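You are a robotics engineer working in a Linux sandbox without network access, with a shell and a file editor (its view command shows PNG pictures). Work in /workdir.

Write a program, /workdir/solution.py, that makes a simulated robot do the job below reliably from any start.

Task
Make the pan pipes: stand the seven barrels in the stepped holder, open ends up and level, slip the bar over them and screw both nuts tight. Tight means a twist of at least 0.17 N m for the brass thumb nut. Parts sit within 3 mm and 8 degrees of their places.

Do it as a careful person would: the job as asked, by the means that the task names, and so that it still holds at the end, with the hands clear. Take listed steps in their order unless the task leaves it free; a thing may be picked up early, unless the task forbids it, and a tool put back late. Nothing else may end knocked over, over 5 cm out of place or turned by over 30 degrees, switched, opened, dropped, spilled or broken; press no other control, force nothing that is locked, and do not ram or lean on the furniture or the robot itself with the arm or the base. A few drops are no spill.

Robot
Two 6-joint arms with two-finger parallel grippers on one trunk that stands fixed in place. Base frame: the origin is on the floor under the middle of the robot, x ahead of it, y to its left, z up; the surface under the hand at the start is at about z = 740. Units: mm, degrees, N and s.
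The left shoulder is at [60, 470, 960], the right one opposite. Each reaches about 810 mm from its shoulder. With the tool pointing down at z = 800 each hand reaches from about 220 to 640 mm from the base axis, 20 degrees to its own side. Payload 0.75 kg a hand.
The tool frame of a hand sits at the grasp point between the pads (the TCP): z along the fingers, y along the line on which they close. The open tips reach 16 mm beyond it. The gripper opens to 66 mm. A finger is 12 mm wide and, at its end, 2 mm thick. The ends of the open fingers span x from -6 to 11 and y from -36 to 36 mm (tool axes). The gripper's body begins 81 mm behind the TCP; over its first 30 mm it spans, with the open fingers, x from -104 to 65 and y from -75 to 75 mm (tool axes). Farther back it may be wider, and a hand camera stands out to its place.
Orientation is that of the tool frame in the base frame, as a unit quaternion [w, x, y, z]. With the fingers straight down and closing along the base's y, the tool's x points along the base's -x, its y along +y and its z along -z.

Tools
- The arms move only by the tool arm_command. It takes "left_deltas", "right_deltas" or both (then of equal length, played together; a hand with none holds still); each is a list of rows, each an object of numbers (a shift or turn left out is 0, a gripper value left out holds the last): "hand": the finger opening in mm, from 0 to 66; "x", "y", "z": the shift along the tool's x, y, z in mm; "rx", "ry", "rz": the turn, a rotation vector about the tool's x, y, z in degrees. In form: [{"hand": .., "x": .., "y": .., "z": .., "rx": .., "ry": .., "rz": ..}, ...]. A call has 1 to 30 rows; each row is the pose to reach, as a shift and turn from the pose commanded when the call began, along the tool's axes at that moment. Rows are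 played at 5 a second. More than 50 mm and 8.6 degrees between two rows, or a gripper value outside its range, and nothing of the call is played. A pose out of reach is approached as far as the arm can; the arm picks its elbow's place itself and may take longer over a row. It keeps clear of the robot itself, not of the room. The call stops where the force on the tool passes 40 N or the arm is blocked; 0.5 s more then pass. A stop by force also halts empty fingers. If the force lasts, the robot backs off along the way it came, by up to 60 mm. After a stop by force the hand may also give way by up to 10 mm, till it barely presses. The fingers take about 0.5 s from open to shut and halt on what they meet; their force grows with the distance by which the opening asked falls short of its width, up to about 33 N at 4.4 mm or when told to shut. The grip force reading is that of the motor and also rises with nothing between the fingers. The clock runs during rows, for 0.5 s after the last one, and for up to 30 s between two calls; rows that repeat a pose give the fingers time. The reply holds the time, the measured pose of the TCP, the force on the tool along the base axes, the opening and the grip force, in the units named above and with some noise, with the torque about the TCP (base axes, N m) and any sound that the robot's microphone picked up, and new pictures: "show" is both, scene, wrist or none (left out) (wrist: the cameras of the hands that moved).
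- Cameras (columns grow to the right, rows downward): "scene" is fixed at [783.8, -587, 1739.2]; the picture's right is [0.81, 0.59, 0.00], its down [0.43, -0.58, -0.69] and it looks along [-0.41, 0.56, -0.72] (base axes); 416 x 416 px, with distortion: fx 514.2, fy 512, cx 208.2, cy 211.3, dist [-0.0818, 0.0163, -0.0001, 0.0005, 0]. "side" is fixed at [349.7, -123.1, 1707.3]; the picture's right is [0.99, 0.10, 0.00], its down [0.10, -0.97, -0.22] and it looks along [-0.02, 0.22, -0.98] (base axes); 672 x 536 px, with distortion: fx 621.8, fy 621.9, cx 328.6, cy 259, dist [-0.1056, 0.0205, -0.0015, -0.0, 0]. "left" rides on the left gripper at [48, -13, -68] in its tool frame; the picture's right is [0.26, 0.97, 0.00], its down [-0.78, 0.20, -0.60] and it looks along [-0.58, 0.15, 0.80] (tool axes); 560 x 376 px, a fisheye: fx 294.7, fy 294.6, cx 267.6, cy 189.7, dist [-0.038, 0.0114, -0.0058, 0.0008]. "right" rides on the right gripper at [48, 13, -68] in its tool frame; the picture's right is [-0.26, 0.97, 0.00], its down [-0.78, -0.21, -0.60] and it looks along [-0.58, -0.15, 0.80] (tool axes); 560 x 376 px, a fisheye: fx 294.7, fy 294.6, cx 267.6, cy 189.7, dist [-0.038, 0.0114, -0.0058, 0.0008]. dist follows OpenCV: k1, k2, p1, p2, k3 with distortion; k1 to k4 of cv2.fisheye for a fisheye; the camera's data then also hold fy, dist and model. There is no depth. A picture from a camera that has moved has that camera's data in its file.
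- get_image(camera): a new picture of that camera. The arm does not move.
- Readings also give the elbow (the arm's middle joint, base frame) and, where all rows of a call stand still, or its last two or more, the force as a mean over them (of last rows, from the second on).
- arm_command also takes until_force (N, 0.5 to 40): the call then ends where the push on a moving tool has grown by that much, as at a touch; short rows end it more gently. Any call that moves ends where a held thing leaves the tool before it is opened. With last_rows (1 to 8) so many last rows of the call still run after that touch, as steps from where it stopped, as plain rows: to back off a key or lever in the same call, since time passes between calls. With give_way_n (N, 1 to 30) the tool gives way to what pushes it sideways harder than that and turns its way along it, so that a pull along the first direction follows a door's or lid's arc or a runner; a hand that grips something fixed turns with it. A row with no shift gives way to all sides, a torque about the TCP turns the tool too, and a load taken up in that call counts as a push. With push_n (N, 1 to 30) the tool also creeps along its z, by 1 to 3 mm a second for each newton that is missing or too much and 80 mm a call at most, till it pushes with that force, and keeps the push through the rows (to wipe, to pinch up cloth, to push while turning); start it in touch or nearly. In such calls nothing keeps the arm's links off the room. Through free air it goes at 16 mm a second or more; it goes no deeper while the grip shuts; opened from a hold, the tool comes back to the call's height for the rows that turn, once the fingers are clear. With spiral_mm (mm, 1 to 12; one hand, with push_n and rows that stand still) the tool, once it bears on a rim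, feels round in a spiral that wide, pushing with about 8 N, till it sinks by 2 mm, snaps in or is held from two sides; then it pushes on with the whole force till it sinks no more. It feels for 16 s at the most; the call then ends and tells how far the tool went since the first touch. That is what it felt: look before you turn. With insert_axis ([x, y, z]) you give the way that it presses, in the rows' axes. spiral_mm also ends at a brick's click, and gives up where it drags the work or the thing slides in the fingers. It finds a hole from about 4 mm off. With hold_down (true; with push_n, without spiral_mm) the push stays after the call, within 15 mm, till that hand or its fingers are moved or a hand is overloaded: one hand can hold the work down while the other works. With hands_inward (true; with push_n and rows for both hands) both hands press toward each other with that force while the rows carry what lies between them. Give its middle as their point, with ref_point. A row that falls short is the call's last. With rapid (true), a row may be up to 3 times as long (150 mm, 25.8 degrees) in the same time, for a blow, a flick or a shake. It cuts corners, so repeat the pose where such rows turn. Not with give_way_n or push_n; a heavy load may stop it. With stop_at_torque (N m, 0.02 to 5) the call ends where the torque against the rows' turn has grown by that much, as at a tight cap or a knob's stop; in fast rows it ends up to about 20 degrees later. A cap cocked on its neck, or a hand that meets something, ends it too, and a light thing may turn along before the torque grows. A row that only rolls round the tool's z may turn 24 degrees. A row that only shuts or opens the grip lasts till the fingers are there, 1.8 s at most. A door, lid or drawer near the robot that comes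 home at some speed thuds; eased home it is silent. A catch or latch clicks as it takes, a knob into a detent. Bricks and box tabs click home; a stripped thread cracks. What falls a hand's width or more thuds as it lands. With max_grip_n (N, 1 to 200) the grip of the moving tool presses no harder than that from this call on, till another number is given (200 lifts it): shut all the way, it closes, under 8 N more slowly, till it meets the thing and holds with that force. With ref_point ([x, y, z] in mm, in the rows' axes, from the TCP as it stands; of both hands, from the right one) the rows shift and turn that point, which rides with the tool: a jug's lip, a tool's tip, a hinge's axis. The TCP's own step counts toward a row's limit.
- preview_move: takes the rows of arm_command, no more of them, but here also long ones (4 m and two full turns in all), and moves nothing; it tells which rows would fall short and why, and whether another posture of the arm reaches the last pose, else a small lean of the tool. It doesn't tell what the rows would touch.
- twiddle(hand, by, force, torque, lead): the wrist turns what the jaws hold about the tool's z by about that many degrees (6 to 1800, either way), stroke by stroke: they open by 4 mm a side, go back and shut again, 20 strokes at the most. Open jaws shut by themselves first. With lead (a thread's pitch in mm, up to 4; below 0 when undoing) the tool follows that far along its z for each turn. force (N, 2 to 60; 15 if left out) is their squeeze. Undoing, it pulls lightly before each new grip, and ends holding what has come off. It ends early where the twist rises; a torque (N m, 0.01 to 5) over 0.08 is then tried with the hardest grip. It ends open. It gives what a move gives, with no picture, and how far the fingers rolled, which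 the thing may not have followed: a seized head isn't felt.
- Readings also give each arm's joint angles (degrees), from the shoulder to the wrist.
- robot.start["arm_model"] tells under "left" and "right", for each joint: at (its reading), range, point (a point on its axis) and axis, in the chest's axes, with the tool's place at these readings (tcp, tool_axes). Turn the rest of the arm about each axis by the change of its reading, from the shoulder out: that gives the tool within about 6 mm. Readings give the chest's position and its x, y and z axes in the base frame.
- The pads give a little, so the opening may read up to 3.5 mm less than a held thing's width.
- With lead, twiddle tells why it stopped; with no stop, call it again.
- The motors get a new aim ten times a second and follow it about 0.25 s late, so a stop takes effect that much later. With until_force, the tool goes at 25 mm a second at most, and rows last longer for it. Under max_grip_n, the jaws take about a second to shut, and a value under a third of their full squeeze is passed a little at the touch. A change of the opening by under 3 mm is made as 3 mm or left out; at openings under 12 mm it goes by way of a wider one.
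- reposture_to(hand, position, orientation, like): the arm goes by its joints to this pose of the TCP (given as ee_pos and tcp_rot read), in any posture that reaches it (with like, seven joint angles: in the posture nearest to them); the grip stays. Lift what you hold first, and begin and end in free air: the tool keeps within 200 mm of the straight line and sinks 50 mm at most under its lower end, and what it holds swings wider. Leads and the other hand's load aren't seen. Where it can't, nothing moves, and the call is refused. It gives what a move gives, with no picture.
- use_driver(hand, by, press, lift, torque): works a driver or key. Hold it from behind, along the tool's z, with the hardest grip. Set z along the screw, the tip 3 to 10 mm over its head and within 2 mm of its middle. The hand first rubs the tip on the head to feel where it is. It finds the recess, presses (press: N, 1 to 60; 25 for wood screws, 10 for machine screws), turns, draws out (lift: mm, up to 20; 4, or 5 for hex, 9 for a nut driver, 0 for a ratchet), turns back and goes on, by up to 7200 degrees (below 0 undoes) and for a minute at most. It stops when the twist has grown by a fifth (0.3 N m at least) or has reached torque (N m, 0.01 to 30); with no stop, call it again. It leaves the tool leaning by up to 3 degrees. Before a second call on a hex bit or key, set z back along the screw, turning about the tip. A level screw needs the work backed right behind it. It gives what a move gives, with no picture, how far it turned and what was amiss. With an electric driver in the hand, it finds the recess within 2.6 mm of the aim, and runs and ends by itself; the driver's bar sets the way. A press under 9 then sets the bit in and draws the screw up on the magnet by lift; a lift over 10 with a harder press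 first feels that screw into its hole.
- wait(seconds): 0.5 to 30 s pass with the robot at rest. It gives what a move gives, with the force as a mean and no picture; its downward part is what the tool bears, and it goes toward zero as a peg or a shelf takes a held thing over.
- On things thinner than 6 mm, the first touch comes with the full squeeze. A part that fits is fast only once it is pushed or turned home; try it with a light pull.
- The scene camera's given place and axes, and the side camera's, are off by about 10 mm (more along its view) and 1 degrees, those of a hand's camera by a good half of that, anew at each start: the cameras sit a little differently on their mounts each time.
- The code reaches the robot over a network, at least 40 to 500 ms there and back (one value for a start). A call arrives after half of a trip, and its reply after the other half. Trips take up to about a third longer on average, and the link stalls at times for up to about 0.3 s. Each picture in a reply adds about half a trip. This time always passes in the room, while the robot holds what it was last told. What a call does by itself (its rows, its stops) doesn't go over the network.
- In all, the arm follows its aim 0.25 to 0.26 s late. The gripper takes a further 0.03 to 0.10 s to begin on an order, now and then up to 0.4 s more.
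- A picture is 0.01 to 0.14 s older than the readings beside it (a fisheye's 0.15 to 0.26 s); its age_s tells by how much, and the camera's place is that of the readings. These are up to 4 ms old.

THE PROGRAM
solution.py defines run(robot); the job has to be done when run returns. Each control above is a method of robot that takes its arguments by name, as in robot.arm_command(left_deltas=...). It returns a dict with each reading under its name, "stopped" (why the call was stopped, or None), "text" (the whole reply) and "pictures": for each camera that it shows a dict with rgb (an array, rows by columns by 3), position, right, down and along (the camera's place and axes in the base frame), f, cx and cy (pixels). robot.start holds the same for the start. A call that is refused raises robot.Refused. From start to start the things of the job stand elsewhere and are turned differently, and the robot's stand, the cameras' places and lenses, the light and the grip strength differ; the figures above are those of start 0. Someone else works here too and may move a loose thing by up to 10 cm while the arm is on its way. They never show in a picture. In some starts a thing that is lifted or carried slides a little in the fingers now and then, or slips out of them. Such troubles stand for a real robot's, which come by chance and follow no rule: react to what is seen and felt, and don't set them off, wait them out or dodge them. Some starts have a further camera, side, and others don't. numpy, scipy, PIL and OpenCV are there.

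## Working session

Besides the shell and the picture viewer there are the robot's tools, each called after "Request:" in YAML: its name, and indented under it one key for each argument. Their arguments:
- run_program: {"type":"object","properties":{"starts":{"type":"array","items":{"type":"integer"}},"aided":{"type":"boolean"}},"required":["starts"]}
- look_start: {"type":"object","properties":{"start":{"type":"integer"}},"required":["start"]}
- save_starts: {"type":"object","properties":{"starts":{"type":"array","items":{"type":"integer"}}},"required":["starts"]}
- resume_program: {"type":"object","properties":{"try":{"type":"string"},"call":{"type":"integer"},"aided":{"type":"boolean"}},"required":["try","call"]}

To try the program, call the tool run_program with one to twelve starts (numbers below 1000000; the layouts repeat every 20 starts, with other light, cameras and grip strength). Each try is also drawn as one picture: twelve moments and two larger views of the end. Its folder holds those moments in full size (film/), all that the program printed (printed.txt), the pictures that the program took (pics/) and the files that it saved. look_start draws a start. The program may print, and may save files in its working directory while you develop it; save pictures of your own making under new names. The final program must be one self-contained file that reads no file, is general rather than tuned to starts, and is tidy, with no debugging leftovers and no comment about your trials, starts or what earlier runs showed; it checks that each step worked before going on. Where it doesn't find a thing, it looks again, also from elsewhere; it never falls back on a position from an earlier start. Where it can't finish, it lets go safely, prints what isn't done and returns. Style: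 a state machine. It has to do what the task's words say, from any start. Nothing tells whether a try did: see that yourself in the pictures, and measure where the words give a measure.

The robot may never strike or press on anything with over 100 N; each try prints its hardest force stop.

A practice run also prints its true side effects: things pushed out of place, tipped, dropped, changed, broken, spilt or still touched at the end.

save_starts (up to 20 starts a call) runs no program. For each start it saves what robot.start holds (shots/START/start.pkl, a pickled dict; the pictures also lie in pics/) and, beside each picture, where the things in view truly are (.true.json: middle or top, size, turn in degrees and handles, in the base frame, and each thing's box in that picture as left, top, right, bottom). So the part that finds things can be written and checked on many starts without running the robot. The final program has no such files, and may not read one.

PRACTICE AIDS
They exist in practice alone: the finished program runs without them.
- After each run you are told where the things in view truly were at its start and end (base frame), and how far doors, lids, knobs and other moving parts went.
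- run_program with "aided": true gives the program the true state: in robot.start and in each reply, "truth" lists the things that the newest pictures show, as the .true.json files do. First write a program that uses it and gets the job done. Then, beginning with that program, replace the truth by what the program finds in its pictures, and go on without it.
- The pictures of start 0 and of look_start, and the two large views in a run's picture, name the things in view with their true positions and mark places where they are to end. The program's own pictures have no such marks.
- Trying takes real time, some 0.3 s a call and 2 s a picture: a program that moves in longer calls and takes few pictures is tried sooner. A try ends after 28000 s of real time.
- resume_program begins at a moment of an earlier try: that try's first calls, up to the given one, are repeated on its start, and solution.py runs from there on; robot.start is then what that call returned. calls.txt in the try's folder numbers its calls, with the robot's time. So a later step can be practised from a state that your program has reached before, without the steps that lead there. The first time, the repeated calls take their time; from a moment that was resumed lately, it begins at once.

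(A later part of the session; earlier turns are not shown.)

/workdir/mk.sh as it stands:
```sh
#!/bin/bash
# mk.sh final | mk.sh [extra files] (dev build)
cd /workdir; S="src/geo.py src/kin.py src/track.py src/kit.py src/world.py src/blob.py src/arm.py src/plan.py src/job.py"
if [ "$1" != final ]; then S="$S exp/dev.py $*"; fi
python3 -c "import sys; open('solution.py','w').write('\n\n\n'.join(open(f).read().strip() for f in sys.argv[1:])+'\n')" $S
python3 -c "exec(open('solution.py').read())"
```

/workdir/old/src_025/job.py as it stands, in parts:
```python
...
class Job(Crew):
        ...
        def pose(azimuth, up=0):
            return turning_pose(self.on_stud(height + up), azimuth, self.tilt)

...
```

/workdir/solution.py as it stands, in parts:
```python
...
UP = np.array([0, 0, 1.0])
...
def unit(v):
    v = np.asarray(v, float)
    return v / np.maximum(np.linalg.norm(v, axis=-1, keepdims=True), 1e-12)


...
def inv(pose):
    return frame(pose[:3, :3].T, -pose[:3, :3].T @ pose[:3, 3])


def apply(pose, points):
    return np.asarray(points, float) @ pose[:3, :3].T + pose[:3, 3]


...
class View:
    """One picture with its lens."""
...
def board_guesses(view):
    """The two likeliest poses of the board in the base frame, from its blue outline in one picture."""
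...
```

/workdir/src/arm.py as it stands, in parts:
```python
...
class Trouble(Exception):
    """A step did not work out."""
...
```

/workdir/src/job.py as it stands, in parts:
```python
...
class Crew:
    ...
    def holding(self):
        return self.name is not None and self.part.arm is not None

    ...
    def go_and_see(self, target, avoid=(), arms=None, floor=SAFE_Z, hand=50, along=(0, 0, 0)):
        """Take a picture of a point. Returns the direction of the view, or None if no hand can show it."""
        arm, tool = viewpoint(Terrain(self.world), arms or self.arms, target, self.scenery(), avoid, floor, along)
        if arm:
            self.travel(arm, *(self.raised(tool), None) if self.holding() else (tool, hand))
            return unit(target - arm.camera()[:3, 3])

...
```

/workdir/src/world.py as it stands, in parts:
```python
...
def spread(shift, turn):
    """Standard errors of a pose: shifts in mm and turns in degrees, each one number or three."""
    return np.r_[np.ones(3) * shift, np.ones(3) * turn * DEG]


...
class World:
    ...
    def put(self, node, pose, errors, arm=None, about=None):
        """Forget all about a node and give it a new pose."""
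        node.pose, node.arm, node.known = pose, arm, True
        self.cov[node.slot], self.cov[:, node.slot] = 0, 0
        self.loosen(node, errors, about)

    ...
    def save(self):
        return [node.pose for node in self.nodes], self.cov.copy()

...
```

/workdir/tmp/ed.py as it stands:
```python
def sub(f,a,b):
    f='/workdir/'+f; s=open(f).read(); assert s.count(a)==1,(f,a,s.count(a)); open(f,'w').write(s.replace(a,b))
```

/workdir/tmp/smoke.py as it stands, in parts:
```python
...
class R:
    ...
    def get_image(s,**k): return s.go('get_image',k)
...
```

```bash
cd /workdir; cat src/job.py
```

```text
# ---------------------------------------------------------------- moving about and looking

class Crew:
    """Both arms. One works while the other waits beside its shoulder."""

    def __init__(self, robot):
        self.robot, self.world = robot, World()
        self.arms = [Arm(robot, self.world, side) for side in ('left', 'right')]
        self.arm, self.name = None, None
        self.marks, self.seated, self.turns = Marks(), set(), collections.Counter()

    @property
    def part(self):
        return self.world.parts[self.name]

    @property
    def piece(self):
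        return PIECES[self.name]

    def holding(self):
        return self.name is not None and self.part.arm is not None

    def seat(self, name=None):
        return self.world.pose_of('holder') @ PIECES[name or self.name].seat

    def scenery(self):
        return [(part.pose, part.solids) for name, part in self.world.parts.items()
                if part.known and not part.arm and name != self.name]

    def raised(self, tool):
        """This pose, lifted till the hand and its load clear everything."""
        lowest = apply(tool, hand_outline(self.arm.width)[0])[:, 2].min()
        if self.holding():
            lowest = min(lowest, self.piece.bottom(tool @ self.part.pose))
        return shifted(z=max(SAFE_Z - lowest, 0)) @ tool

    def rise(self):
        arm, tool = self.arm, self.arm.tool()
        if self.raised(tool)[2, 3] > tool[2, 3] + 4:
            path = list(itertools.takewhile(arm.allows, map(arm.joints, line(tool, self.raised(tool), 10))))
            if path:
                arm.play(path)

    def swing(self, tool, **options):
        self.rise()
        arm, path = self.arm, []
        for q in arm.sweep(arm.joints(tool)):
            higher = arm.joints(self.raised(arm.tool(q)))
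            path.append(higher if arm.allows(higher) else q)
        arm.play(path, **options)

    def park(self):
        if self.arm:
            self.swing(inv(self.world.site.pose) @ hand_pose(self.arm.chain.shoulder + (300, 0, 100), 0))
        self.arm = self.arm if self.holding() else None

    def travel(self, arm, tool, hand=None):
        """Go over everything to a pose and look from there."""
        if arm is not self.arm:
            self.park()
            self.arm = arm
        above = self.raised(tool)
        if above[2, 3] < tool[2, 3] + 1:
            self.swing(above, hand=hand, hold=2, look=True)
        else:
            self.swing(above, hand=hand)
            arm.slide(tool, 6, hold=2, look=True)

    def observe(self, rounds=3):
        """Learn from the working hand's newest picture. The board may have slid. Seated barrels go with the holder."""
        world, tied = self.world, self.seated & set(BARRELS)
        wanted = ['fingers'] + [name for name, part in world.parts.items() if part.known and name not in tied]
        before = world.save()
        self.marks = world.observe(self.arm, self.arm.view, wanted, rounds)
        if self.marks.refute('board'):
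            world.restore(before)
            world.loosen(world.site, spread((4, 4, 0), (0, 0, 1)))
            self.marks = world.observe(self.arm, self.arm.view, wanted, 6)
        if self.marks.refute('board') and not self.marks.confirm('holder'):
            world.restore(before)
            world.site.known = False
            raise Trouble('the board is not where it should be')
        for name in tied:
            world.parts[name].pose = self.seat(name)

    def go_and_see(self, target, avoid=(), arms=None, floor=SAFE_Z, hand=50, along=(0, 0, 0)):
        """Take a picture of a point. Returns the direction of the view, or None if no hand can show it."""
        arm, tool = viewpoint(Terrain(self.world), arms or self.arms, target, self.scenery(), avoid, floor, along)
        if arm:
            self.travel(arm, *(self.raised(tool), None) if self.holding() else (tool, hand))
            return unit(target - arm.camera()[:3, 3])

    def sight(self):
        names, parts, _ = self.world.scene(self.arm)
        others = [part for name, part in zip(names, parts) if name != self.name]
        return Sight(self.arm.view, self.arm.camera(), others, self.piece)

    def recheck(self, moves, pivot):
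        """Fit the part at work to its colour in the newest picture.

        Returns its best pose, how much better that is, and the match: from 1 (there) to -1 (not there).
        """
        pose = self.world.pose_of(self.name)
        patch = self.sight().patch(apply(pose, self.piece.middle))
        before = patch.score(pose)
        pose = climb(lambda trial: patch.score(trial)[0], pose, pivot, moves, 4)[1]
        after = patch.score(pose)
        cover = max(before[1], after[1], 1e-3)
        return pose, (after[0] - before[0]) / cover, after[0] / cover

    def reconsider(self, sure, *placing):
        """Try the part at work in another pose. That is kept if its edges fit better or, where sure, no worse."""
        before, marks = self.world.save(), self.marks
        self.world.put(self.part, *placing)
        self.observe(4)
        if self.marks.share(self.name) < marks.share(self.name) + (-.05 if sure else .1):
            self.world.restore(before)
            self.marks = marks

    def lose(self, why):
        self.world.put(self.part, self.world.pose_of(self.name), spread(0, 0))
        self.part.known = False
        self.seated.discard(self.name)
        raise Trouble(why)

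    def grasp(self, tool, tolerance=1.4):
        """Lower the open fingers round the part at work and shut them."""
        if self.arm.descend(PAD, apply(tool, PAD), tolerance) > 3:
            raise Trouble('the fingers did not get round it')
        self.arm.still(3, hand=0)
        if abs(self.arm.width + 1 - self.piece.width) > 3:
            self.lose('the fingers missed it')

    def let_go(self, pose):
        self.arm.still(3, hand=self.piece.parted)
        self.world.put(self.part, pose, spread((.4, .4, 1), .5))
        self.arm.slide(shifted(z=35) @ self.arm.tool(), 4, hold=1, look=True)

    def check_grip(self):
        if self.arm.width < self.piece.width - 5:
            self.lose('it slipped out')

    def check_load(self):
        """Learn from the newest picture with a part in the hand. Tells whether it has slid in the fingers."""
        arm, part, before = self.arm, self.part, self.part.pose
        self.check_grip()
        self.observe()
        axes, radius = arm.tool()[:3, :3].T, self.piece.radius
        moves = np.array([[*axes[0], 0, 0, 0], [*axes[2], 0, 0, 0], [0, 0, 0, *axes[1] / radius]])
        pose, gain, match = self.recheck(moves, apply(inv(part.pose), PAD))
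        held = inv(arm.tool()) @ pose
        if gain > .05 and match > .4:
            sure = gain > .1 + .025 * radius * np.linalg.norm(difference(part.pose, held)[3:])
            self.reconsider(sure, held, spread((2, .2, 2), (.5, 3, .5)), arm, shifted(*PAD))
        change = part.pose @ inv(before)
        return np.linalg.norm(apply(change, PAD) - PAD) > 4 or np.linalg.norm(rotvec(change[:3, :3])) > 6 * DEG

    def check_place(self):
        """Learn from the newest picture, which has to show the part at work about where it is thought to rest."""
        self.observe()
        pose, gain, match = self.recheck(np.diag([1, 1, 1, 0, 0, 1 / self.piece.radius])[[0, 1, 5]], self.piece.middle)
        if gain > .05 and match > .4:
            self.reconsider(gain > .15, pose, spread((1.5, 1.5, .5), 1))
        if self.marks.refute(self.name) or match < .1 and not self.marks.confirm(self.name):
            self.lose('it is not where it should be')

    def check_seat(self):
        """The newest picture has to show the part at work in its seat."""
        self.observe()
        pose, gain, match = self.recheck(np.eye(6)[[2]], self.piece.middle)
        if self.marks.refute(self.name) or match < .1 and not self.marks.confirm(self.name):
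            self.lose('it is not in its seat')
        if pose[2, 3] > self.seat()[2, 3] + 4 and gain > .1:
            self.lose('it stands too high')

    def settle(self):
        """Note the part at work as seated."""
        self.seated.add(self.name)
        if self.name not in NUTS:
            self.world.put(self.part, self.seat(), spread((.5, .5, .05), (.05, .05, .3)))

    def pose_near(self, spot, along):
        """How the part at work rests near a spot (None if it is not there), and the spot as three views place it.

        The first two views go along that vector and against it.
        """
        directions, sights, eyes, points = [], [], [self.arm.camera()[:3, 3]], [spot]
        for sign in (1, -1, 0):
            directions.append(self.go_and_see(spot, directions, along=sign * along))
            if directions[-1] is None:
                return None, spot
            self.observe()
            sights.append(self.sight())
            eye = sights[-1].camera[:3, 3]
            near = [point for point in sights[-1].spots() if angle_between(point - eye, spot - eye) < .2]
            if near:
                eyes.append(eye)
                points.append(min(near, key=lambda point: angle_between(point - eye, spot - eye)))
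                spot = meeting_point(eyes, points)
        likely = [self.seat(), self.part.pose] + [home[0] for home in self.piece.homes]
        return resting_pose(sights, spot, Terrain(self.world), likely), spot

    def examine(self, spot):
        """Find the part at work near a spot. A barrel that lies is looked at from both ends, to tell the open one."""
        pose, spot = self.pose_near(spot, np.zeros(3))
        if pose is not None:
            middle, lying = apply(pose, self.piece.middle), self.name in BARRELS and tilt_of(pose) > .5
            if lying or np.linalg.norm(middle - spot) > 12:
                pose, _ = self.pose_near(middle, lying * pose[:3, 2] * (1, 1, 0))
        if pose is None:
            return False
        self.world.put(self.part, pose, spread(1.5, 1.5))
        self.observe(4)
        if self.marks.refute(self.name):
            self.part.known = False
            return False
        way = apply(self.part.pose, self.piece.middle) - apply(self.seat(), self.piece.middle)
        upright = self.turns[self.name] > 0 or tilt_of(self.part.pose) < (30 if self.name in NUTS else 8) * DEG
        if np.hypot(*way[:2]) < 4 and -9 < way[2] < 3 and upright:
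            self.part.pose = shifted(z=way[2]) @ self.seat()
            self.settle()
        return True


# ---------------------------------------------------------------- the job

MARK, MOST_TURNS, MOST_SECONDS = .18, THREAD + 2, 4500
TRIES = {'survey': 6, 'search': 12, 'pick': 16, 'drag': 8, 'carry': 40, 'spin': 80, 'tighten': 50,
         'inspect': 8, 'give_up': 2, 'leave': 3}
OFFSETS = [(0, 0, 0), (0, 0, 0)] + [(1.3 * math.cos(a), 1.3 * math.sin(a), 0) for a in np.radians([0, 180, 90, 270])]


class Job(Crew):
    """The state machine: each state is a method that returns the next one."""

    def __init__(self, robot):
        super().__init__(robot)
        self.tries, self.misses, self.stops = (collections.Counter() for _ in range(3))
        self.tight, self.inspected, self.ending = set(), False, False
        self.berth = self.way = self.tilt = self.azimuths = None

    def run(self):
        state = self.wake
        while state:
            key = self.name, state.__name__
            self.tries[key] += 1
            late = not self.ending and max(arm.clock for arm in self.arms) > MOST_SECONDS
            try:
                if self.tries[key] <= TRIES.get(state.__name__, 100) and not late:
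                    state = state()
                else:
                    state = None if self.ending else self.give_up
            except (Trouble, self.robot.Refused) as trouble:
                print(f'{self.name or "kit"}: {trouble}')
                state = state if self.ending else self.recover
        left = [name for name in PIECES if name not in (self.tight if name in NUTS else self.seated)]
        print('Not done: ' + ', '.join(left) if left else 'The pan pipes are made.')

    def wake(self):
        """Learn how each camera sits on its hand, and clear the view of the table."""
        shifts = np.arange(-12, 12.1, 1.5)
        for arm in self.arms:
            self.world.snap(arm, arm.view, ['fingers'], grid(shifts, shifts, np.arange(-21, 22, 3), [0], [0], [0]))
            self.world.observe(arm, arm.view, ['fingers'], 4)
        for self.arm in self.arms:
            self.park()
        return self.survey

    def survey(self):
        """Find the board, and learn how the arms and their cameras truly stand."""
        world, turns = self.world, np.arange(-8, 8.1) * DEG
        self.park()
        guesses = board_guesses(View(self.robot.get_image(camera='scene')['pictures']['scene']))
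        if not guesses:
            raise Trouble('the board is not in sight')
        guesses.sort(key=lambda pose: -pose[0, 0])
        before = world.save()
        world.put(world.site, guesses[self.misses['board'] % 3 // 2], spread((30, 30, 8), (.2, .2, 3)))
        try:
            for arm in [self.arm] if self.holding() else reversed(self.arms):
                toward = 70 * unit(apply(inv(world.site.pose), arm.chain.shoulder) * (0, 1, 0)) + 20 * UP
                sights = [self.go_and_see(toward, arms=[arm], floor=230 - 25 * (self.misses['board'] % 2), hand=30)]
                world.snap(arm, arm.view, ['board', 'holder', 'bar'], grid([0], [0], [0], turns, turns, turns[::2]))
                self.observe(6)
                for hand in (10, 40):
                    sights.append(self.go_and_see(1.5 * toward, sights, [arm], SAFE_Z + 20, hand))
                    self.observe(4)
                if not (self.marks.confirm('board') and self.marks.confirm('holder')):
                    raise Trouble('the board is not where it seemed')
        except Trouble:
            world.restore(before)
            world.site.known = False
            self.misses['board'] += 1
            raise
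        return self.carry if self.holding() else self.choose

    def choose(self):
        for self.name in PIECES:
            if self.name == 'bar' and not self.inspected:
                return self.inspect
            if not self.part.known:
                return self.search
            if self.name not in self.seated:
                return self.pick
            if self.name in NUTS and self.name not in self.tight and self.turns[self.name] <= MOST_TURNS:
                return self.reach_nut
        return self.leave

    def search(self):
        """Look for the part where it was last, then over the table, and wider each time."""
        terrain, last = Terrain(self.world), apply(self.part.pose, self.piece.middle)
        last[2], wide = min(last[2], terrain.under(last) + 25), 380 + 20 * self.tries[self.name, 'search']
        if self.arm and self.tries[self.name, 'pick'] and self.examine(last):
            return self.choose
        ground = grid(range(-wide, wide + 1, 40), range(-wide, wide + 1, 40), [0])
        ground[:, 2] = terrain.under(ground) + 5
        places = apply(self.world.site.pose, ground)
        near = np.min([np.linalg.norm(places - arm.chain.shoulder, axis=1) for arm in self.arms], 0) < 760
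        ground = ground[near & (places[:, 0] > 220) & (abs(places[:, 1]) < HALF_WIDTH)]
        unseen, tried = ground[np.argsort(np.linalg.norm(ground - last, axis=1))], []
        while len(unseen):
            target, unseen = unseen[0], unseen[1:]
            if self.go_and_see(target, floor=SAFE_Z + 30, hand=66) is None:
                continue
            self.observe()
            sight = self.sight()
            unseen = unseen[~sight.shows(unseen)]
            for spot in sorted(sight.spots(), key=lambda spot: np.linalg.norm(spot - last)):
                fresh = all(np.linalg.norm(spot - other) > 25 for other in tried)
                if fresh and np.linalg.norm((ground - spot)[:, :2], axis=1).min() < 40:
                    tried.append(spot)
                    if self.examine(spot):
                        return self.choose
        raise Trouble('it is nowhere to be seen')

    def plan(self, start, holder=None):
        """The next move with the part at work, with narrower margins only if need be; None if there is none."""
        for give in (1.5, 3) if holder else (0, 1.5):
            move = route(Terrain(self.world, self.name, give), self.arms, self.piece, self.seat(), start, holder)
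            if move:
                return move
        return None

    def pick(self):
        world, part, piece = self.world, self.part, self.piece
        lying = piece.symmetric and tilt_of(part.pose) > .1
        start = along_axis(part.pose[:3, 2], part.pose[:3, 3]) if lying else part.pose
        move = self.plan(start)
        if not move:
            return self.drag
        arm, grip, _, _ = move
        grip = inv(part.pose) @ start @ grip
        above = apply(part.pose, piece.corners)[:, 2].max() + 15 - apply(part.pose @ grip, PAD)[2]
        self.travel(arm, shifted(z=above) @ part.pose @ grip, piece.opening)
        self.check_place()
        arm.slide(shifted(z=above - 8) @ part.pose @ grip, 2)
        self.grasp(part.pose @ grip)
        held = piece.pinched(inv(arm.tool()) @ part.pose)
        world.put(part, held, spread((.6, .15, .6), (.3, 1.5, .3)), arm, shifted(*PAD))
        self.tight.discard(self.name)
        self.turns[self.name] = self.stops[self.name] = 0
        arm.slide(shifted(z=25) @ arm.tool(), 3)
        return self.carry

    def drag(self):
        """Draw a part that lies where no grip fits into the open, and look for it anew."""
        part, start = self.part, self.part.pose
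        low = apply(start, self.piece.corners)[:, 2].max() < BOARD_TOP + 30
        move = low and way_out(Terrain(self.world, self.name, 1.5), self.arms, self.piece, start)
        if not move:
            self.lose('no hand gets at it')
        arm, tip, tool, way = move
        self.travel(arm, shifted(z=25) @ tool, 0)
        try:
            self.check_place()
            tool = shifted(*part.pose[:3, 3] - start[:3, 3]) @ tool
            arm.slide(shifted(z=14) @ tool, 2)
            if arm.descend(tip, apply(tool, tip), 1.4) > 3:
                raise Trouble('the fingertips did not get onto it')
            pressed = shifted(z=-PRESS) @ tool
            part.pose, part.known = shifted(*way) @ part.pose, False
            arm.glide(line(tool, pressed, 1) + line(pressed, shifted(*way) @ pressed, 2))
        finally:
            self.rise()
        return self.search

    def target(self):
        return self.seat() if self.berth.final else self.berth.pose

    def over_target(self, up):
        """The tool pose that holds the part this high over the place where it is to end."""
        drop = self.way[2, 3] if self.berth.lead_in else 0
        return shifted(z=up - drop) @ self.target() @ self.way @ inv(self.part.pose)

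    def carry(self):
        self.check_grip()
        move = self.plan(self.part.pose, self.arm)
        if not move:
            raise Trouble('this grip takes it nowhere')
        _, _, self.berth, self.way = move
        self.travel(self.arm, self.over_target(self.berth.lead_in + 30))
        if self.check_load():
            raise Trouble('it slid in the fingers')
        self.arm.slide(self.over_target(self.berth.lead_in + 20), 2)
        return self.insert if self.berth.lead_in else self.lay

    def lay(self):
        self.arm.descend(PAD, apply(self.over_target(-1), PAD))
        self.let_go(self.target())
        self.part.known = False
        return self.choose

    def insert(self):
        """Line the part up just over the rim, then lower it. Once it is well in, it can be left to slide home."""
        arm, part, drop, rim = self.arm, self.part, self.way[2, 3], self.berth.lead_in
        offset = OFFSETS[self.misses[self.name] % len(OFFSETS)]

        def lower(up, **options):
            arm.descend(part.pose[:3, 3], self.target()[:3, 3] + offset + up * UP, **options)

        lower(rim + 3, tolerance=1)
        arm.look()
        if self.check_load():
            raise Trouble('it slid in the fingers')
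        lower(rim + 3, tolerance=.8)
        lower(drop - 1.5, rim=rim - drop + 1.5, feels=16 if self.piece.small else 4)
        arm.look()
        self.check_load()
        pose = self.world.pose_of(self.name)
        gap = pose[:3, 3] - self.target()[:3, 3]
        if np.hypot(*gap[:2]) > 4.5 or gap[2] > max(rim - 8, 4) or tilt_of(pose) > 10 * DEG:
            self.misses[self.name] += 1
            raise Trouble('it did not go in')
        self.let_go(self.target())
        if self.berth.final:
            self.check_seat()
            self.settle()
        return self.choose

    def on_stud(self, up):
        """The place of the nut at work when it is this high over the bar."""
        return apply(self.world.pose_of('holder'), (0, NUTS[self.name], POST_TOP + BAR_THICK + up))

    def nut_height(self):
        return np.clip(self.part.pose[2, 3] - self.on_stud(0)[2], 0, THREAD)

    def round_nut(self, up):
        """The tool poses of a stroke, this high over the grip on the nut."""
        return [turning_pose(self.on_stud(self.nut_height() + up), azimuth, self.tilt) for azimuth in self.azimuths]

    def nearly_down(self):
        return self.turns[self.name] > THREAD - .25 or self.stops[self.name] > 1

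    def grip_nut(self, up, tolerance):
        self.world.put(self.part, frame(None, self.on_stud(self.nut_height())), spread((.2, .2, 1), .2))
        self.check_seat()
        self.arm.slide(self.round_nut(14)[0], 3)
        self.grasp(self.round_nut(up)[0], tolerance)

    def stroke_done(self):
        """How many steps of the stroke the hand has come."""
        return int(np.argmax([np.trace(pose[:3, :3].T @ self.arm.tool()[:3, :3]) for pose in self.round_nut(0)]))

    def turn_nut(self, up, steps, **options):
        """Go on with the stroke, and count the turn. Tells whether the nut's twist stopped it."""
        first = self.stroke_done()
        try:
            self.arm.glide(self.round_nut(up)[first + 1:first + 1 + steps], **options)
        except Stopped as stop:
            if 'torque' not in str(stop):
                raise
            return True
        finally:
            turned = (self.azimuths[first] - self.azimuths[self.stroke_done()]) / (2 * math.pi)
            self.part.pose = frame(None, self.on_stud(self.nut_height() - turned))
            self.turns[self.name] += turned
            self.world.loosen(self.world.site, spread((1, 1, 0), (0, 0, .3)))
        return False

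    def release_nut(self, next_stroke):
        self.arm.still(3, hand=self.piece.parted)
        self.arm.slide(shifted(z=26) @ self.arm.tool(), 4)
        if next_stroke is None:
            return self.choose
        self.arm.play(self.arm.path(self.round_nut(26)[self.stroke_done()::-1]), hold=2, look=True)
        return next_stroke

    def reach_nut(self):
        """Bring a hand over the nut: for long strokes or, once the nut is nearly down, for short and slow ones."""
        terrain = Terrain(self.world, self.name)
        arm, self.tilt, self.azimuths = longest_stroke(terrain, self.arms, self.piece, self.on_stud(0))
        if self.nearly_down():
            self.azimuths = np.arange(self.azimuths[-15:][0], self.azimuths[-1], -2 * DEG)
        self.travel(arm, self.round_nut(26)[0], self.piece.parted)
        return self.tighten if self.nearly_down() else self.spin

    def spin(self):
        """Run the nut down by one long stroke, pressing lightly."""
        name = self.name
        self.grip_nut(0, 2)
        to_go = (THREAD - .15 - self.turns[name]) * 2 * math.pi / (self.azimuths[0] - self.azimuths[1])
        stopped = self.turn_nut(-2, math.ceil(to_go), stop_at_torque=MARK)
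        self.stops[name] = self.stops[name] + 1 if stopped and self.stroke_done() < 8 else 0
        return self.release_nut(None if self.nearly_down() else self.spin)

    def tighten(self):
        """Turn the nut till the twist passes the mark, and a little farther, since the wrist springs back at a stop.

        It is tight when it has had its turns and stops stroke after stroke.
        """
        name, third = self.name, len(self.azimuths) // 3
        self.grip_nut(1, 1.5)
        if self.turn_nut(1, 2 * third, stop_at_torque=MARK):
            self.stops[name] += 1
            self.turn_nut(1, third)
        else:
            self.stops[name] = max(self.stops[name] - 1, 0)
        if self.stops[name] >= (3 if self.turns[name] > THREAD else 6):
            self.tight.add(name)
            print(f'{name}: tight; {self.stops[name]} strokes met {MARK} N m, after {self.turns[name]:.1f} turns')
        going_on = name not in self.tight and self.nearly_down() and self.turns[name] <= MOST_TURNS
        return self.release_nut(self.tighten if going_on else None)

    def inspect(self):
        """Look the barrels over from two sides before the bar goes on."""
        directions, matches = [], collections.Counter()
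        for _ in range(2):
            top = apply(self.world.pose_of('holder'), (0, 0, STUD_TOP))
            directions.append(self.go_and_see(top, directions, floor=SAFE_Z + 30))
            self.observe()
            for self.name in BARRELS:
                matches[self.name] += self.recheck(np.eye(6)[[2]], self.piece.middle)[2]
        for self.name in BARRELS:
            if matches[self.name] < .2:
                self.lose('it has left its seat')
        self.inspected = True
        return self.choose

    def recover(self):
        if self.arm and self.name and not self.holding():
            self.arm.still(2, hand=min(max(self.arm.width + 4, self.piece.parted), 66))
        if not self.world.site.known:
            return self.survey
        return self.carry if self.holding() else self.choose

    def give_up(self):
        """Set down what is held, as it is, on the freest place of the board."""
        self.ending = True
        if self.holding():
            pose, spot = self.world.pose_of(self.name), Terrain(self.world).free_spots(0)[0]
            move = shifted(*spot - (*apply(pose, self.piece.middle)[:2], self.piece.bottom(pose)))
            tool = move @ self.arm.tool()
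            self.travel(self.arm, shifted(z=20) @ tool)
            self.arm.descend(PAD, apply(tool, PAD))
            self.let_go(move @ pose)
        return self.leave

    def leave(self):
        self.ending = True
        self.park()


def run(robot):
    Job(robot).run()
```

```bash
cd /workdir; cat src/kit.py; sed -n 1,110p src/arm.py
```

```text
# ---------------------------------------------------------------- the kit

# Lengths in mm, in the board's frame: the origin is on the table under its middle. A barrel is (length, x, y).
TABLE_Z = 740.0
BOARD_TOP, BOARD_HALF = 11.0, (110, 260)
BARRELS = {'pink': (58.3, 60, -220), 'purple': (65.4, 0, 190), 'blue': (73.4, -60, 130), 'green': (82.4, 60, 220),
           'yellow': (87.3, 60, -160), 'orange': (98.0, 0, -190), 'red': (110.0, 60, 160)}
BARREL_RADIUS, SOCKET_TOP = 6.0, 29.0
HOLDER_AT, BAR_AT = (45, 0, 0), (-50, -20, 19)
HOLE_PITCH, STEP_PLUS_LENGTH, POST_TOP, STUD_TOP, STUD_Y = 17.0, 155.7, 102.0, 122.0, 88.0
HOLE_DEPTH, NUTS = 26.7, {'left nut': STUD_Y, 'right nut': -STUD_Y}
BAR_THICK, NUT_HEIGHT, NUT_COLLAR, NUT_RADIUS, THREAD = 8.0, 14.0, 4.0, 12.0, 6.0


def hole_mouth(name):
    return np.array([0, (list(BARRELS).index(name) - 3) * HOLE_PITCH, STEP_PLUS_LENGTH - BARRELS[name][0]])


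def board_solids():
    (x, y), top = BOARD_HALF, BOARD_TOP
    solids = [box('board', (-x, x), (-y, y), (top - .5, top)),
              box('table', (.1 - x, x - .1), (.1 - y, y - .1), (0, top - .5), False),
              box('label', (-105.3, -90.9), (-55, 55), (top, top + .2)),
              box('block', (19.6, 70.4), (-11.8, 11.8), (top, 36))]
    for s in (-1, 1):
        solids += [box('block', (19.6, 70.4), (s * 70.7, s * 112.4), (top, 36)),
                   box('block', (-69.8, -30.2), (s * 70 - 23.7, s * 70 - 16.3), (top, 19))]
    return solids + [box('block', (x - 13.4, x + 13.4), (y - 13.4, y + 13.4), (top, SOCKET_TOP))
                     for _, x, y in BARRELS.values()]


def holder_solids():
    solids = []
    for s in (-1, 1):
        solids += [box('ply', (-13, 13), (s * 59.6, s * 99.9), (BOARD_TOP, POST_TOP)),
                   cylinder('steel', 0, s * STUD_Y, (POST_TOP, STUD_TOP), 3, False)]
    for name in BARRELS:
        _, y, z = hole_mouth(name)
        solids += [box('ply', (-13, 13), (y - HOLE_PITCH / 2, y + HOLE_PITCH / 2), (BOARD_TOP, z)),
                   opening(0, y, z, 6.2)]
    return solids


def bar_solids():
    solids = []
    for s in (-1, 1):
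        solids += [box('bar', (-13.8, 13.8), (s * 60.2, s * 99.8), (0, BAR_THICK)),
                   box('bar', (s * 7.5, s * 13.8), (-60.2, 60.2), (0, BAR_THICK)),
                   opening(0, s * STUD_Y, BAR_THICK, 3.6)]
    return solids


def barrel_solids(name):
    length = BARRELS[name][0]
    return [cylinder(name, 0, 0, (0, length), BARREL_RADIUS - .1), opening(0, 0, length, 4.7, False)]


def nut_solids():
    """The flanks mirror their surroundings, so only the top face and its hole are traced."""
    return [cylinder('brass', 0, 0, (NUT_HEIGHT - .1, NUT_HEIGHT), NUT_RADIUS), opening(0, 0, NUT_HEIGHT, 3.3),
            cylinder('steel', 0, 0, (NUT_COLLAR, NUT_HEIGHT - .1), NUT_RADIUS - .1, False),
            cylinder('steel', 0, 0, (0, NUT_COLLAR), 6.5, False), opening(0, 0, 0, 3.3, False)]


def finger_solids(width):
    """The fingertips, and unpainted blocks that hide what lies behind the knuckles."""
    rings = {15.4: ((-1.4, -.06), (8.6, -.06), (8.6, 1.55), (-1.4, 1.55)),
             -25: ((-16, 4.07), (10.8, 4.07), (16.2, 20.5), (-16, 20.5))}
    solids = []
    for s in (-1, 1):
        solids += [Solid('finger', [(x, s * (width / 2 + y), z) for z, ring in rings.items() for x, y in ring]),
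                   box('steel', (-30, 22), (s * (width / 2 + 16), s * (width / 2 + 50)), (-22, -75), False),
                   box('steel', (-30, 12), (s * (width / 2 + 3), s * (width / 2 + 24)), (-23, -75), False)]
    return solids


def blueness(view, points):
    """How much bluer than the table a picture shows these points of the base frame; 0 where it doesn't show them."""
    shade = cv2.GaussianBlur(np.log(view.rgb + 8), (0, 0), 1)
    points = apply(inv(view.given), points)
    seen, values = view.sees(points), sample(shade[..., 2] - shade[..., 0], view.project(points))
    plain = np.percentile(values[seen], 15) if seen.sum() > 200 else values - .3
    return (np.clip(values - plain - .3, -.25, .25) * seen).astype(np.float32)


def board_guesses(views):
    """The two likeliest poses of the board in the base frame, from its blue outline in some pictures."""
    cell, centre, half = 8.0, np.array([420.0, 50.0]), 75
    cells = np.stack(np.meshgrid(*[np.arange(-half, half + 1) * cell] * 2, [0]), -1)[:, :, 0]
    x, y = np.meshgrid(np.arange(-18, 19) * cell, np.arange(-37, 38) * cell)
    outside = np.maximum(abs(x) - BOARD_HALF[0], abs(y) - BOARD_HALF[1])
    inner, outer = (outside < -6) & (outside > -30), (outside > 6) & (outside < 30)
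    pattern = (inner / inner.sum() - outer / outer.sum()).astype(np.float32)
    best = (.05,)
    for angle in np.radians(np.arange(-90, 90, 3)):
        plane = yawed(angle, [*centre, TABLE_Z + BOARD_TOP])
        flat = sum(blueness(view, apply(plane, cells)) for view in views)
        _, score, _, (i, j) = cv2.minMaxLoc(cv2.matchTemplate(flat, pattern, cv2.TM_CCORR))
        if score > best[0]:
            best = (score, plane @ shifted(*cells[j + 37, i + 18] - BOARD_TOP * UP))
    return [best[1], best[1] @ yawed(math.pi)] if len(best) > 1 else []
# ---------------------------------------------------------------- one arm

RANDOM = np.random.default_rng(0)
HALF_WIDTH = 500
TOUCH = 4


class Trouble(Exception):
    """A step did not work out."""


class Stopped(Trouble):
    """The robot ended a move early."""


class Friction:
    """Many guesses at each joint's dead band: it stands still while its lag behind its aim is within sag +- play."""

    GUESSES = 400
    PLAY = np.array([.32, .83, .47, .15, .18, .28]) * DEG
    NOISE = np.array([.05, .12, .18, .09, .14, .11]) * DEG

    def __init__(self):
        self.play = self.PLAY * RANDOM.lognormal(0, .15, (self.GUESSES, 6))
        self.sag = RANDOM.normal(0, 6 * self.NOISE, self.play.shape)

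    def motion(self, lag, count=GUESSES):
        """How far the joints move, by each guess, when they are given this lag."""
        return lag - np.clip(lag, (self.sag - self.play)[:count], (self.sag + self.play)[:count])

    def learn(self, lag, motion, drift):
        self.sag += RANDOM.normal(0, drift * self.NOISE, self.sag.shape)
        self.play *= RANDOM.lognormal(0, .03, self.play.shape) * (self.PLAY / self.play) ** .05
        odds = (1 + ((self.motion(lag) - motion) / self.NOISE) ** 2 / 4) ** -2.5
        picks = np.stack([RANDOM.choice(self.GUESSES, self.GUESSES, p=p) for p in (odds / odds.sum(0)).T], 1)
        self.sag, self.play = np.take_along_axis(self.sag, picks, 0), np.take_along_axis(self.play, picks, 0)


class Arm:
    """Moves the true tool frame through poses in the board's frame, making up for joint offsets and friction."""

    def __init__(self, robot, world, side):
        self.robot, self.world, self.side = robot, world, side
        self.chain = Chain(robot.start['arm_model'][side], np.array(robot.start['chest position']))
        self.low, self.high = (self.chain.limits + [8 * DEG, -8 * DEG]).T
        self.low[2:5] = self.chain.crook + 21 * DEG, -120 * DEG, 20 * DEG
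        self.high[2:4] = 145 * DEG, 120 * DEG
        self.friction = Friction()
        self.read(robot.start)
        self.lose_aim()
        self.q_seen = self.q
        self.bias = world.add(np.zeros(6), np.array([1.5, 1.5, 2, 3, 3, 3]) * DEG)
        self.slack = world.add(np.eye(4), spread(0, 0))
        self.mount = world.add(inv(self.aim) @ self.view.given, spread((5, 5, 10), .5))

    def read(self, reply):
        w, x, y, z = reply[self.side + '_tcp_rot']
        told = frame(Rotation.from_quat([x, y, z, w]).as_matrix(), reply[self.side + '_ee_pos'])
        q = np.radians(reply[self.side + '_joint angles'])[self.chain.used]
        pose, jacobian = self.chain.forward(q)
        weighted = jacobian.T / spread(.1, .04) ** 2
        normal = weighted @ jacobian + np.eye(6) / (.04 * DEG) ** 2
        self.q = q + np.linalg.solve(normal, weighted @ difference(pose, told))
        self.width, self.push = reply[self.side + '_grip_width'], reply[self.side + '_force'][2]
        self.clock = reply['time_s']
        if self.side in reply['pictures']:
            self.view = View(reply['pictures'][self.side])

    def lose_aim(self):
        self.aim = self.chain.forward(self.q)[0]

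    def tool(self, q=None):
        pose = self.chain.forward((self.q if q is None else q) + self.bias.pose)[0]
        return inv(self.world.site.pose) @ pose @ self.slack.pose

    def camera(self):
        return self.tool() @ self.mount.pose

    def joints(self, pose):
        """Joint readings at which the tool truly has this pose."""
        return self.chain.solve(self.world.site.pose @ pose @ inv(self.slack.pose)) - self.bias.pose

    def postures(self, poses):
        """The same, roughly, for many poses."""
        return self.chain.backward(self.world.site.pose @ poses) - self.bias.pose

    def room(self, q):
        """Degrees left to the nearest end of a joint's comfortable range."""
        return np.minimum(q - self.low, self.high - q).min(-1) / DEG

    def allows(self, q):
        return self.room(q) > -7

    def strain(self, poses, give=0):
        """How awkward each of many poses is; inf where it is out of reach or sticks out at the robot's side."""
        room, sideways = self.room(self.postures(poses)), (self.world.site.pose @ poses)[:, 1]
        inside = np.maximum(abs(sideways[:, 3]), abs(sideways @ (*self.chain.wrist, 1))) < HALF_WIDTH + give
        return np.where((room > -give) & inside, np.maximum(1 - room / 15, 0) ** 2, np.inf)

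    def command(self, poses, hand=None, look=False, **options):
        """Pass through these commanded poses, in as many calls as that takes."""
        steps = [step for a, b in zip([self.aim] + poses, poses) for step in line(a, b, 48, 8.4 * DEG)]
        while steps:
            start, rows, step = inv(self.aim), [], np.zeros(6)
            while steps and len(rows) < 30 and np.linalg.norm(step[3:]) < 169 * DEG:
                self.aim = steps.pop(0)
                step = difference(np.eye(4), start @ self.aim)
                rows.append(dict(zip(('x', 'y', 'z', 'rx', 'ry', 'rz'), np.r_[step[:3], step[3:] / DEG].tolist())))
                if hand is not None:
                    rows[-1]['hand'] = float(hand)
```

```bash
cd /workdir; cat > tmp/e41.py <<'EOF'
from ed import sub
sub('src/job.py', """        guesses = board_guesses(View(self.robot.get_image(camera='scene')['pictures']['scene']))
        if not guesses:
            raise Trouble('the board is not in sight')
        guesses.sort(key=lambda pose: -pose[0, 0])
        before = world.save()
        world.put(world.site, guesses[self.misses['board'] % 3 // 2], spread((30, 30, 8), (.2, .2, 3)))
        try:
            for arm in [self.arm] if self.holding() else reversed(self.arms):
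                toward = 70 * unit(apply(inv(world.site.pose), arm.chain.shoulder) * (0, 1, 0)) + 20 * UP
                sights = [self.go_and_see(toward, arms=[arm], floor=230 - 25 * (self.misses['board'] % 2), hand=30)]
""", """        cameras = [name for name in ('scene', 'side') if name in self.robot.start['pictures']]
        fixed = [View(self.robot.get_image(camera=name)['pictures'][name]) for name in cameras]
        hands, miss, before = [arm.view for arm in self.arms], self.misses['board'], world.save()
        guesses = sorted(board_guesses((fixed + hands, hands, fixed)[miss % 3]), key=lambda pose: -pose[0, 0])
        try:
            if not guesses:
                raise Trouble('the board is not in sight')
            world.put(world.site, guesses[miss // 3 % 2], spread((30, 30, 8), (.2, .2, 3)))
            for arm in [self.arm] if self.holding() else reversed(self.arms):
                toward = 70 * unit(apply(inv(world.site.pose), arm.chain.shoulder) * (0, 1, 0)) + 20 * UP
                sights = [self.go_and_see(toward, arms=[arm], floor=230 - 25 * (miss % 2), hand=30)]
""")
sub('src/job.py', "TRIES = {'survey': 6,", "TRIES = {'survey': 9,")
EOF
cd tmp && cat ed.py && cd .. && PYTHONPATH=tmp python3 tmp/e41.py; ./mk.sh final; awk 'length>120' solution.py | head; sed -n 110,212p src/arm.py; cat src/world.py; cat tmp/bg2.py
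```

```text
def sub(f,a,b):
    f='/workdir/'+f; s=open(f).read(); assert s.count(a)==1,(f,a,s.count(a)); open(f,'w').write(s.replace(a,b))
                    rows[-1]['hand'] = float(hand)
            reply = self.robot.arm_command(**{self.side + '_deltas': rows}, **options,
                                           show='wrist' if look and not steps else 'none')
            self.read(reply)
            if reply['stopped'] or 'out of reach' in reply['text']:
                self.lose_aim()
                raise Stopped(reply['stopped'] or f'the {self.side} arm fell short')

    def aims(self, path, pressing=False):
        """Commanded poses for joint readings: each joint leads by the friction that it has to overcome.

        When pressing, the shoulder never leads upward, so that the hand doesn't pull up on what it holds.
        """
        sag, play = self.friction.sag.mean(0), self.friction.play.mean(0)
        heading, aims = np.clip((self.chain.solve(self.aim) - self.q - sag) / play, -1, 1), []
        for last, q in zip([self.q] + path, path):
            heading = np.clip(heading + (q - last) / (.12 * DEG), -1, 1)
            heading[1] = max(heading[1], 0) if pressing else heading[1]
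            aims.append(self.chain.forward(q + sag + play * heading)[0])
        return aims

    def play(self, path, hold=0, **options):
        """Follow joint readings through free air."""
        aims, start = self.aims(path), self.q
        self.command(aims + aims[-1:] * hold, **options)
        self.friction.learn(self.chain.solve(self.aim) - start, self.q - start, 2.5)

    def path(self, poses):
        path = [self.joints(pose) for pose in poses]
        if not self.allows(np.array(path)).all():
            raise Trouble(f'the {self.side} arm does not reach')
        return path

    def slide(self, pose, pace, **options):
        """Go straight to a pose, by so many mm a row."""
        self.play(self.path(line(self.tool(), pose, pace)), **options)

    def glide(self, poses, **options):
        """Follow poses with something in the grip that is fast to the work."""
        self.command(self.aims(self.path(poses), pressing=True), **options)

    def sweep(self, goal):
        """The joints' shortest way to these readings, easing in and out."""
        way = difference(self.tool(), self.tool(goal))
        count = 2 + math.ceil(max(np.linalg.norm(way[:3]) / 20, np.linalg.norm(way[3:]) / (4.5 * DEG),
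                                  abs(goal - self.q).sum() / (9 * DEG)))
        return [self.q + (goal - self.q) * (1 - math.cos(k * math.pi / count)) / 2 for k in range(1, count + 1)]

    def still(self, rows=1, **options):
        self.command([self.aim] * rows, **options)

    def ease(self, point, shift, urge):
        """Shift a point of the tool frame, slowly and with the commanded orientation untouched.

        That is the steadiest way to move. Of many trial commands, the one is sent that does best against friction;
        urge is the weight of falling short in height against a miss sideways.
        """
        site, start = self.world.site.pose, self.q
        pose, jacobian = self.chain.forward(start + self.bias.pose)
        effect = jacobian[:3] + np.cross(jacobian[3:].T, pose[:3, :3] @ point).T
        steer, lag = np.linalg.inv(self.chain.forward(start)[1])[:, :3], self.chain.solve(self.aim) - start
        wanted = site[:3, :3] @ shift
        best = wanted + RANDOM.normal(0, 6, (16, 1, 3))
        for size in (4, 3, 2, 1, .5, .3):
            trials = np.concatenate([best, best + RANDOM.normal(0, size, (16, 40, 3))], 1)
            misses = self.friction.motion(lag + (trials @ steer.T)[:, :, None], 40) @ effect.T - wanted
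            costs = (misses ** 2 @ (1, 1, urge) + .3 * np.minimum(misses[..., 2], 0) ** 2).mean(2)
            costs += .002 * ((trials - wanted) ** 2).sum(2)
            best = np.take_along_axis(trials, costs.argmin(1)[:, None, None], 1)
        best = best[costs.min(1).argmin(), 0]
        self.command(line(self.aim, shifted(*best) @ self.aim, 1.5))
        self.friction.learn(self.chain.solve(self.aim) - start, self.q - start, .6)

    def descend(self, point, goal, tolerance=np.inf, rim=-np.inf, feels=4):
        """Bring a point of the tool frame down to goal in even steps, and in short ones past a rim of this height.

        Where it bears on something it feels about with a light push. Returns the miss sideways; inf if held up.
        """
        stalls = trims = touches = 0
        for _ in range(50):
            gap, touching = apply(self.tool(), point) - goal, self.push > TOUCH
            arrived = gap[2] < 1.5 + max(1.5 * touching, .5 * stalls)
            if arrived and (np.hypot(*gap[:2]) < tolerance and gap[2] > -3 or trims == 4 or touching):
                return np.hypot(*gap[:2])
            if stalls == 4 or touches == feels:
                break
            step, aside = max(gap[2], 0) / max(1, round(gap[2] / 7)), np.zeros(3)
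            if gap[2] < -3:
                step = gap[2] + 1
            elif gap[2] > rim - 2.5:
                step = min(step, max(gap[2] - rim + 1.5, 2.5))
            if touching:
                step = np.clip((TOUCH + 3 - self.push) / 1.5, -2, 1.5)
                aside = apply(yawed(2.4 * touches), (.6 * math.sqrt(touches), 0, 0))
            self.ease(point, aside - gap * (1, 1, 0) - step * UP, .2 * 4 ** stalls)
            sunk = gap[2] - apply(self.tool(), point)[2] + goal[2]
            stalls = stalls + 1 if sunk < step / 3 and not arrived and self.push <= TOUCH else 0
            trims, touches = trims + arrived, touches + touching
        self.ease(point, 3 * UP, 1)
        return np.inf

    def look(self):
        self.view = View(self.robot.get_image(camera=self.side)['pictures'][self.side])
# ---------------------------------------------------------------- what is known, and how well

def spread(shift, turn):
    """Standard errors of a pose: shifts in mm and turns in degrees, each one number or three."""
    return np.r_[np.ones(3) * shift, np.ones(3) * turn * DEG]


def grid(*axes):
    return np.array(list(itertools.product(*axes)), float)


class Node:
    """An uncertain pose (in the board's frame, or the tool frame of the arm that carries it) or six joint offsets."""

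    def __init__(self, slot, pose, solids=(), arm=None):
        self.slot, self.pose, self.solids, self.arm, self.known = slot, pose, solids, arm, True


class Marks(dict):
    """For each part that a picture shows: the number of its edge points, and the share of them that match."""

    def share(self, name):
        return self.get(name, (0, 0))[1]

    def confirm(self, name):
        return self.share(name) >= .5

    def refute(self, name):
        count, share = self.get(name, (0, 0))
        return count * (.5 - share) > 10


class World:
    """One Kalman filter over the board, the parts, the arms' joint offsets and the hand cameras' mounts."""

    def __init__(self):
        self.nodes, self.cov, self.parts = [], np.zeros((0, 0)), {}
        self.site = self.add(shifted(z=TABLE_Z), spread(0, 0))
        self.site.known = False
        self.add_part('board', np.eye(4), board_solids(), spread(0, 0))
        self.add_part('holder', shifted(*HOLDER_AT), holder_solids(), spread((1, 1, .1), (.1, .1, .5)))
        self.add_part('bar', shifted(*BAR_AT), bar_solids(), spread((2, 2, .1), (.1, .1, 1)))
        for name, (_, x, y) in BARRELS.items():
            self.add_part(name, shifted(x, y, BOARD_TOP), barrel_solids(name), spread((.5, .5, .1), 1))
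        for name, y in NUTS.items():
            self.add_part(name, shifted(0, 2.5 * y, BOARD_TOP), nut_solids(), spread(0, 0))
            self.parts[name].known = False

    def add(self, pose, errors, solids=(), arm=None):
        node = Node(slice(len(self.cov), len(self.cov) + 6), pose, solids, arm)
        self.nodes.append(node)
        self.cov = np.pad(self.cov, (0, 6))
        self.loosen(node, errors)
        return node

    def add_part(self, name, pose, solids, errors):
        self.parts[name] = self.add(pose, errors, solids)

    def loosen(self, node, errors, about=None):
        """Allow for further errors, in the node's own axes or about another frame given like its pose."""
        lever = np.eye(6) if about is None else adjoint(inv(node.pose) @ about)
        self.cov[node.slot, node.slot] += lever * np.square(errors) @ lever.T

    def put(self, node, pose, errors, arm=None, about=None):
        """Forget all about a node and give it a new pose."""
        node.pose, node.arm, node.known = pose, arm, True
        self.cov[node.slot], self.cov[:, node.slot] = 0, 0
        self.loosen(node, errors, about)

    def pose_of(self, name):
        part = self.parts[name]
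        return part.arm.tool() @ part.pose if part.arm else part.pose

    def save(self):
        return [node.pose for node in self.nodes], self.cov.copy()

    def restore(self, state):
        for node, pose in zip(self.nodes, state[0]):
            node.pose = pose
        self.cov = state[1].copy()

    def scene(self, arm):
        """What this arm's camera has before it: names, poses in the camera with solids, and their Jacobians."""
        eye = inv(arm.mount.pose)
        pose, jacobian = arm.chain.forward(arm.q + arm.bias.pose)
        hand = eye @ inv(arm.slack.pose)
        site = hand @ inv(pose) @ self.site.pose
        carried, resting = np.zeros((2, 6, len(self.cov)))
        carried[:, arm.mount.slot] = resting[:, arm.mount.slot] = -np.eye(6)
        resting[:, arm.slack.slot], resting[:, self.site.slot] = -adjoint(eye), adjoint(site)
        resting[:, arm.bias.slot] = -adjoint(hand @ frame(pose[:3, :3].T)) @ jacobian
        names, parts, jacobians = ['fingers'], [(eye, finger_solids(arm.width))], [carried]
        for name, part in self.parts.items():
            if part.known and part.arm in (arm, None):
                names.append(name)
                parts.append(((eye if part.arm else site) @ part.pose, part.solids))
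                jacobians.append((carried if part.arm else resting).copy())
                jacobians[-1][:, part.slot] = adjoint(parts[-1][0])
        return names, parts, np.array(jacobians)

    def edges(self, arm, view, wanted, pitch=.016):
        names, parts, jacobians = self.scene(arm)
        edges = Edges(view, parts, [i for i, name in enumerate(names) if name in wanted], pitch)
        return names, edges, jacobians

    def shift(self, step):
        for node in self.nodes:
            node.pose = node.pose + step[node.slot] if node.pose.ndim == 1 else node.pose @ twist(step[node.slot])

    def snap(self, arm, view, wanted, steps):
        """A coarse start for fit: take the best of some steps of the named parts in the camera's frame."""
        names, edges, jacobians = self.edges(arm, view, wanted, .025)
        if len(edges.point) > 10:
            h = jacobians[names.index(wanted[0])]
            gain = self.cov @ h.T @ np.linalg.inv(h @ self.cov @ h.T + np.diag(spread(.2, .05) ** 2))
            self.shift(gain @ edges.best_of(view, steps))

    def fit(self, arm, view, wanted, rounds=3):
        """Draw the named parts' edges onto the picture, and mark how well they fit."""
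        moved, size = np.zeros(len(self.cov)), np.eye(len(self.cov))
        for remaining in range(rounds, -1, -1):
            names, edges, jacobians = self.edges(arm, view, wanted)
            if len(edges.point) < 10:
                return Marks()
            slopes = np.einsum('ni,nij->nj', edges.slopes(view), jacobians[edges.owner])
            doubt = np.sqrt(((slopes @ self.cov) * slopes).sum(1))
            reach = 3 + np.minimum(2.5 * doubt, 11) * (remaining / rounds) ** 2
            offset, found = edges.search(view, reach)
            step = 0 * moved
            for k in range(7):
                scale = np.maximum(reach * .6 * .7 ** k, reach * .2)
                weight = found / (1 + ((offset - slopes @ step) / scale) ** 2) ** 2 / .8 ** 2
                normal = size + self.cov @ slopes.T @ (slopes * weight[:, None])
                step = np.linalg.solve(normal, self.cov @ (slopes.T @ (weight * offset)) - moved)
            self.shift(step)
            moved += step
        self.cov = np.linalg.solve(normal, self.cov)
        self.cov = (self.cov + self.cov.T) / 2
        good = found & (abs(offset - slopes @ step) < 1)
        counts = np.bincount(edges.owner)
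        return Marks((names[i], (counts[i], good[edges.owner == i].mean())) for i in np.flatnonzero(counts >= 12))

    def observe(self, arm, view, wanted, rounds=3):
        """Learn from a hand picture, leaving out the parts that it doesn't confirm. Returns the marks of all."""
        self.put(arm.slack, np.eye(4), spread(.5, .1))
        self.loosen(self.site, spread((.2, .2, 0), (0, 0, .04)))
        self.loosen(arm.bias, .03 * DEG + .002 * abs(arm.q - arm.q_seen))
        arm.q_seen = arm.q
        for name in wanted:
            if name not in ('fingers', 'board'):
                part = self.parts[name]
                if part.arm:
                    self.loosen(part, spread((.1, .03, .3), (.1, .5, .1)), shifted(3, 0, 10))
                else:
                    self.loosen(part, spread((.2, .2, .05), .05))
        before, left_out = self.save(), {}
        while True:
            marks = self.fit(arm, view, set(wanted) - set(left_out), rounds)
            poor = {name: mark for name, mark in marks.items() if not marks.confirm(name)}
            if not poor:
                return Marks({**marks, **left_out})
            self.restore(before)
            left_out.update(poor)


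exec(open('/workdir/tmp/bg.py').read().split("if __name__")[0])
import time
ds=sorted(glob.glob('runs/03[1248]_start*')+glob.glob('runs/040_start*'))+sorted(d for d in glob.glob('shots/*') if len(d)>9)
for d in ds[int(sys.argv[1])::2]:
    n=int(d.split('start')[-1].split('/')[-1]); V={}
    for k in ('scene','side','left','right'):
        fs=[f for f in (f'{d}/pics/004_{k}.png',f'{d}/pics/000_{k}.png') if os.path.exists(f) and (k=='scene' or '000' in f[-15:])]
        if fs: V[k]=View(pic(fs[0]))
    s=''; t=time.time()
    for ks in (('scene','side','left','right'),('scene','left','right'),('left','right')):
        s+=' | '+err(board_guesses([V[k] for k in ks if k in V]),n)
    print(d[5:].ljust(13),'%2d'%(n%20),s,len(V),'%.1f'%(time.time()-t),flush=True)
```

```bash
cd /workdir; cat runs/040_start959/printed.txt; cat runs/040_start916/printed.txt; grep -n "" runs/040_start959/calls.txt | tail -5
```

```text
left nut: tight; 3 strokes met 0.18 N m, after 6.2 turns
right nut: it is not where it should be
right nut: it is not where it should be
right nut: it is not where it should be
right nut: it is not where it should be
right nut: it is not where it should be
right nut: tight; 3 strokes met 0.18 N m, after 6.2 turns
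The pan pipes are made.
kit: the board is not where it should be
kit: the board is not where it should be
kit: the board is not where it should be
kit: the board is not where it should be
kit: the board is not where it should be
kit: the board is not where it should be
Not done: red, orange, yellow, green, blue, purple, pink, bar, left nut, right nut
629:629 2017.5 s arm_command
630:630 2019.8 s arm_command
631:631 2020.9 s arm_command
632:632 2027.8 s arm_command
633:633 2029.7 s arm_command
```

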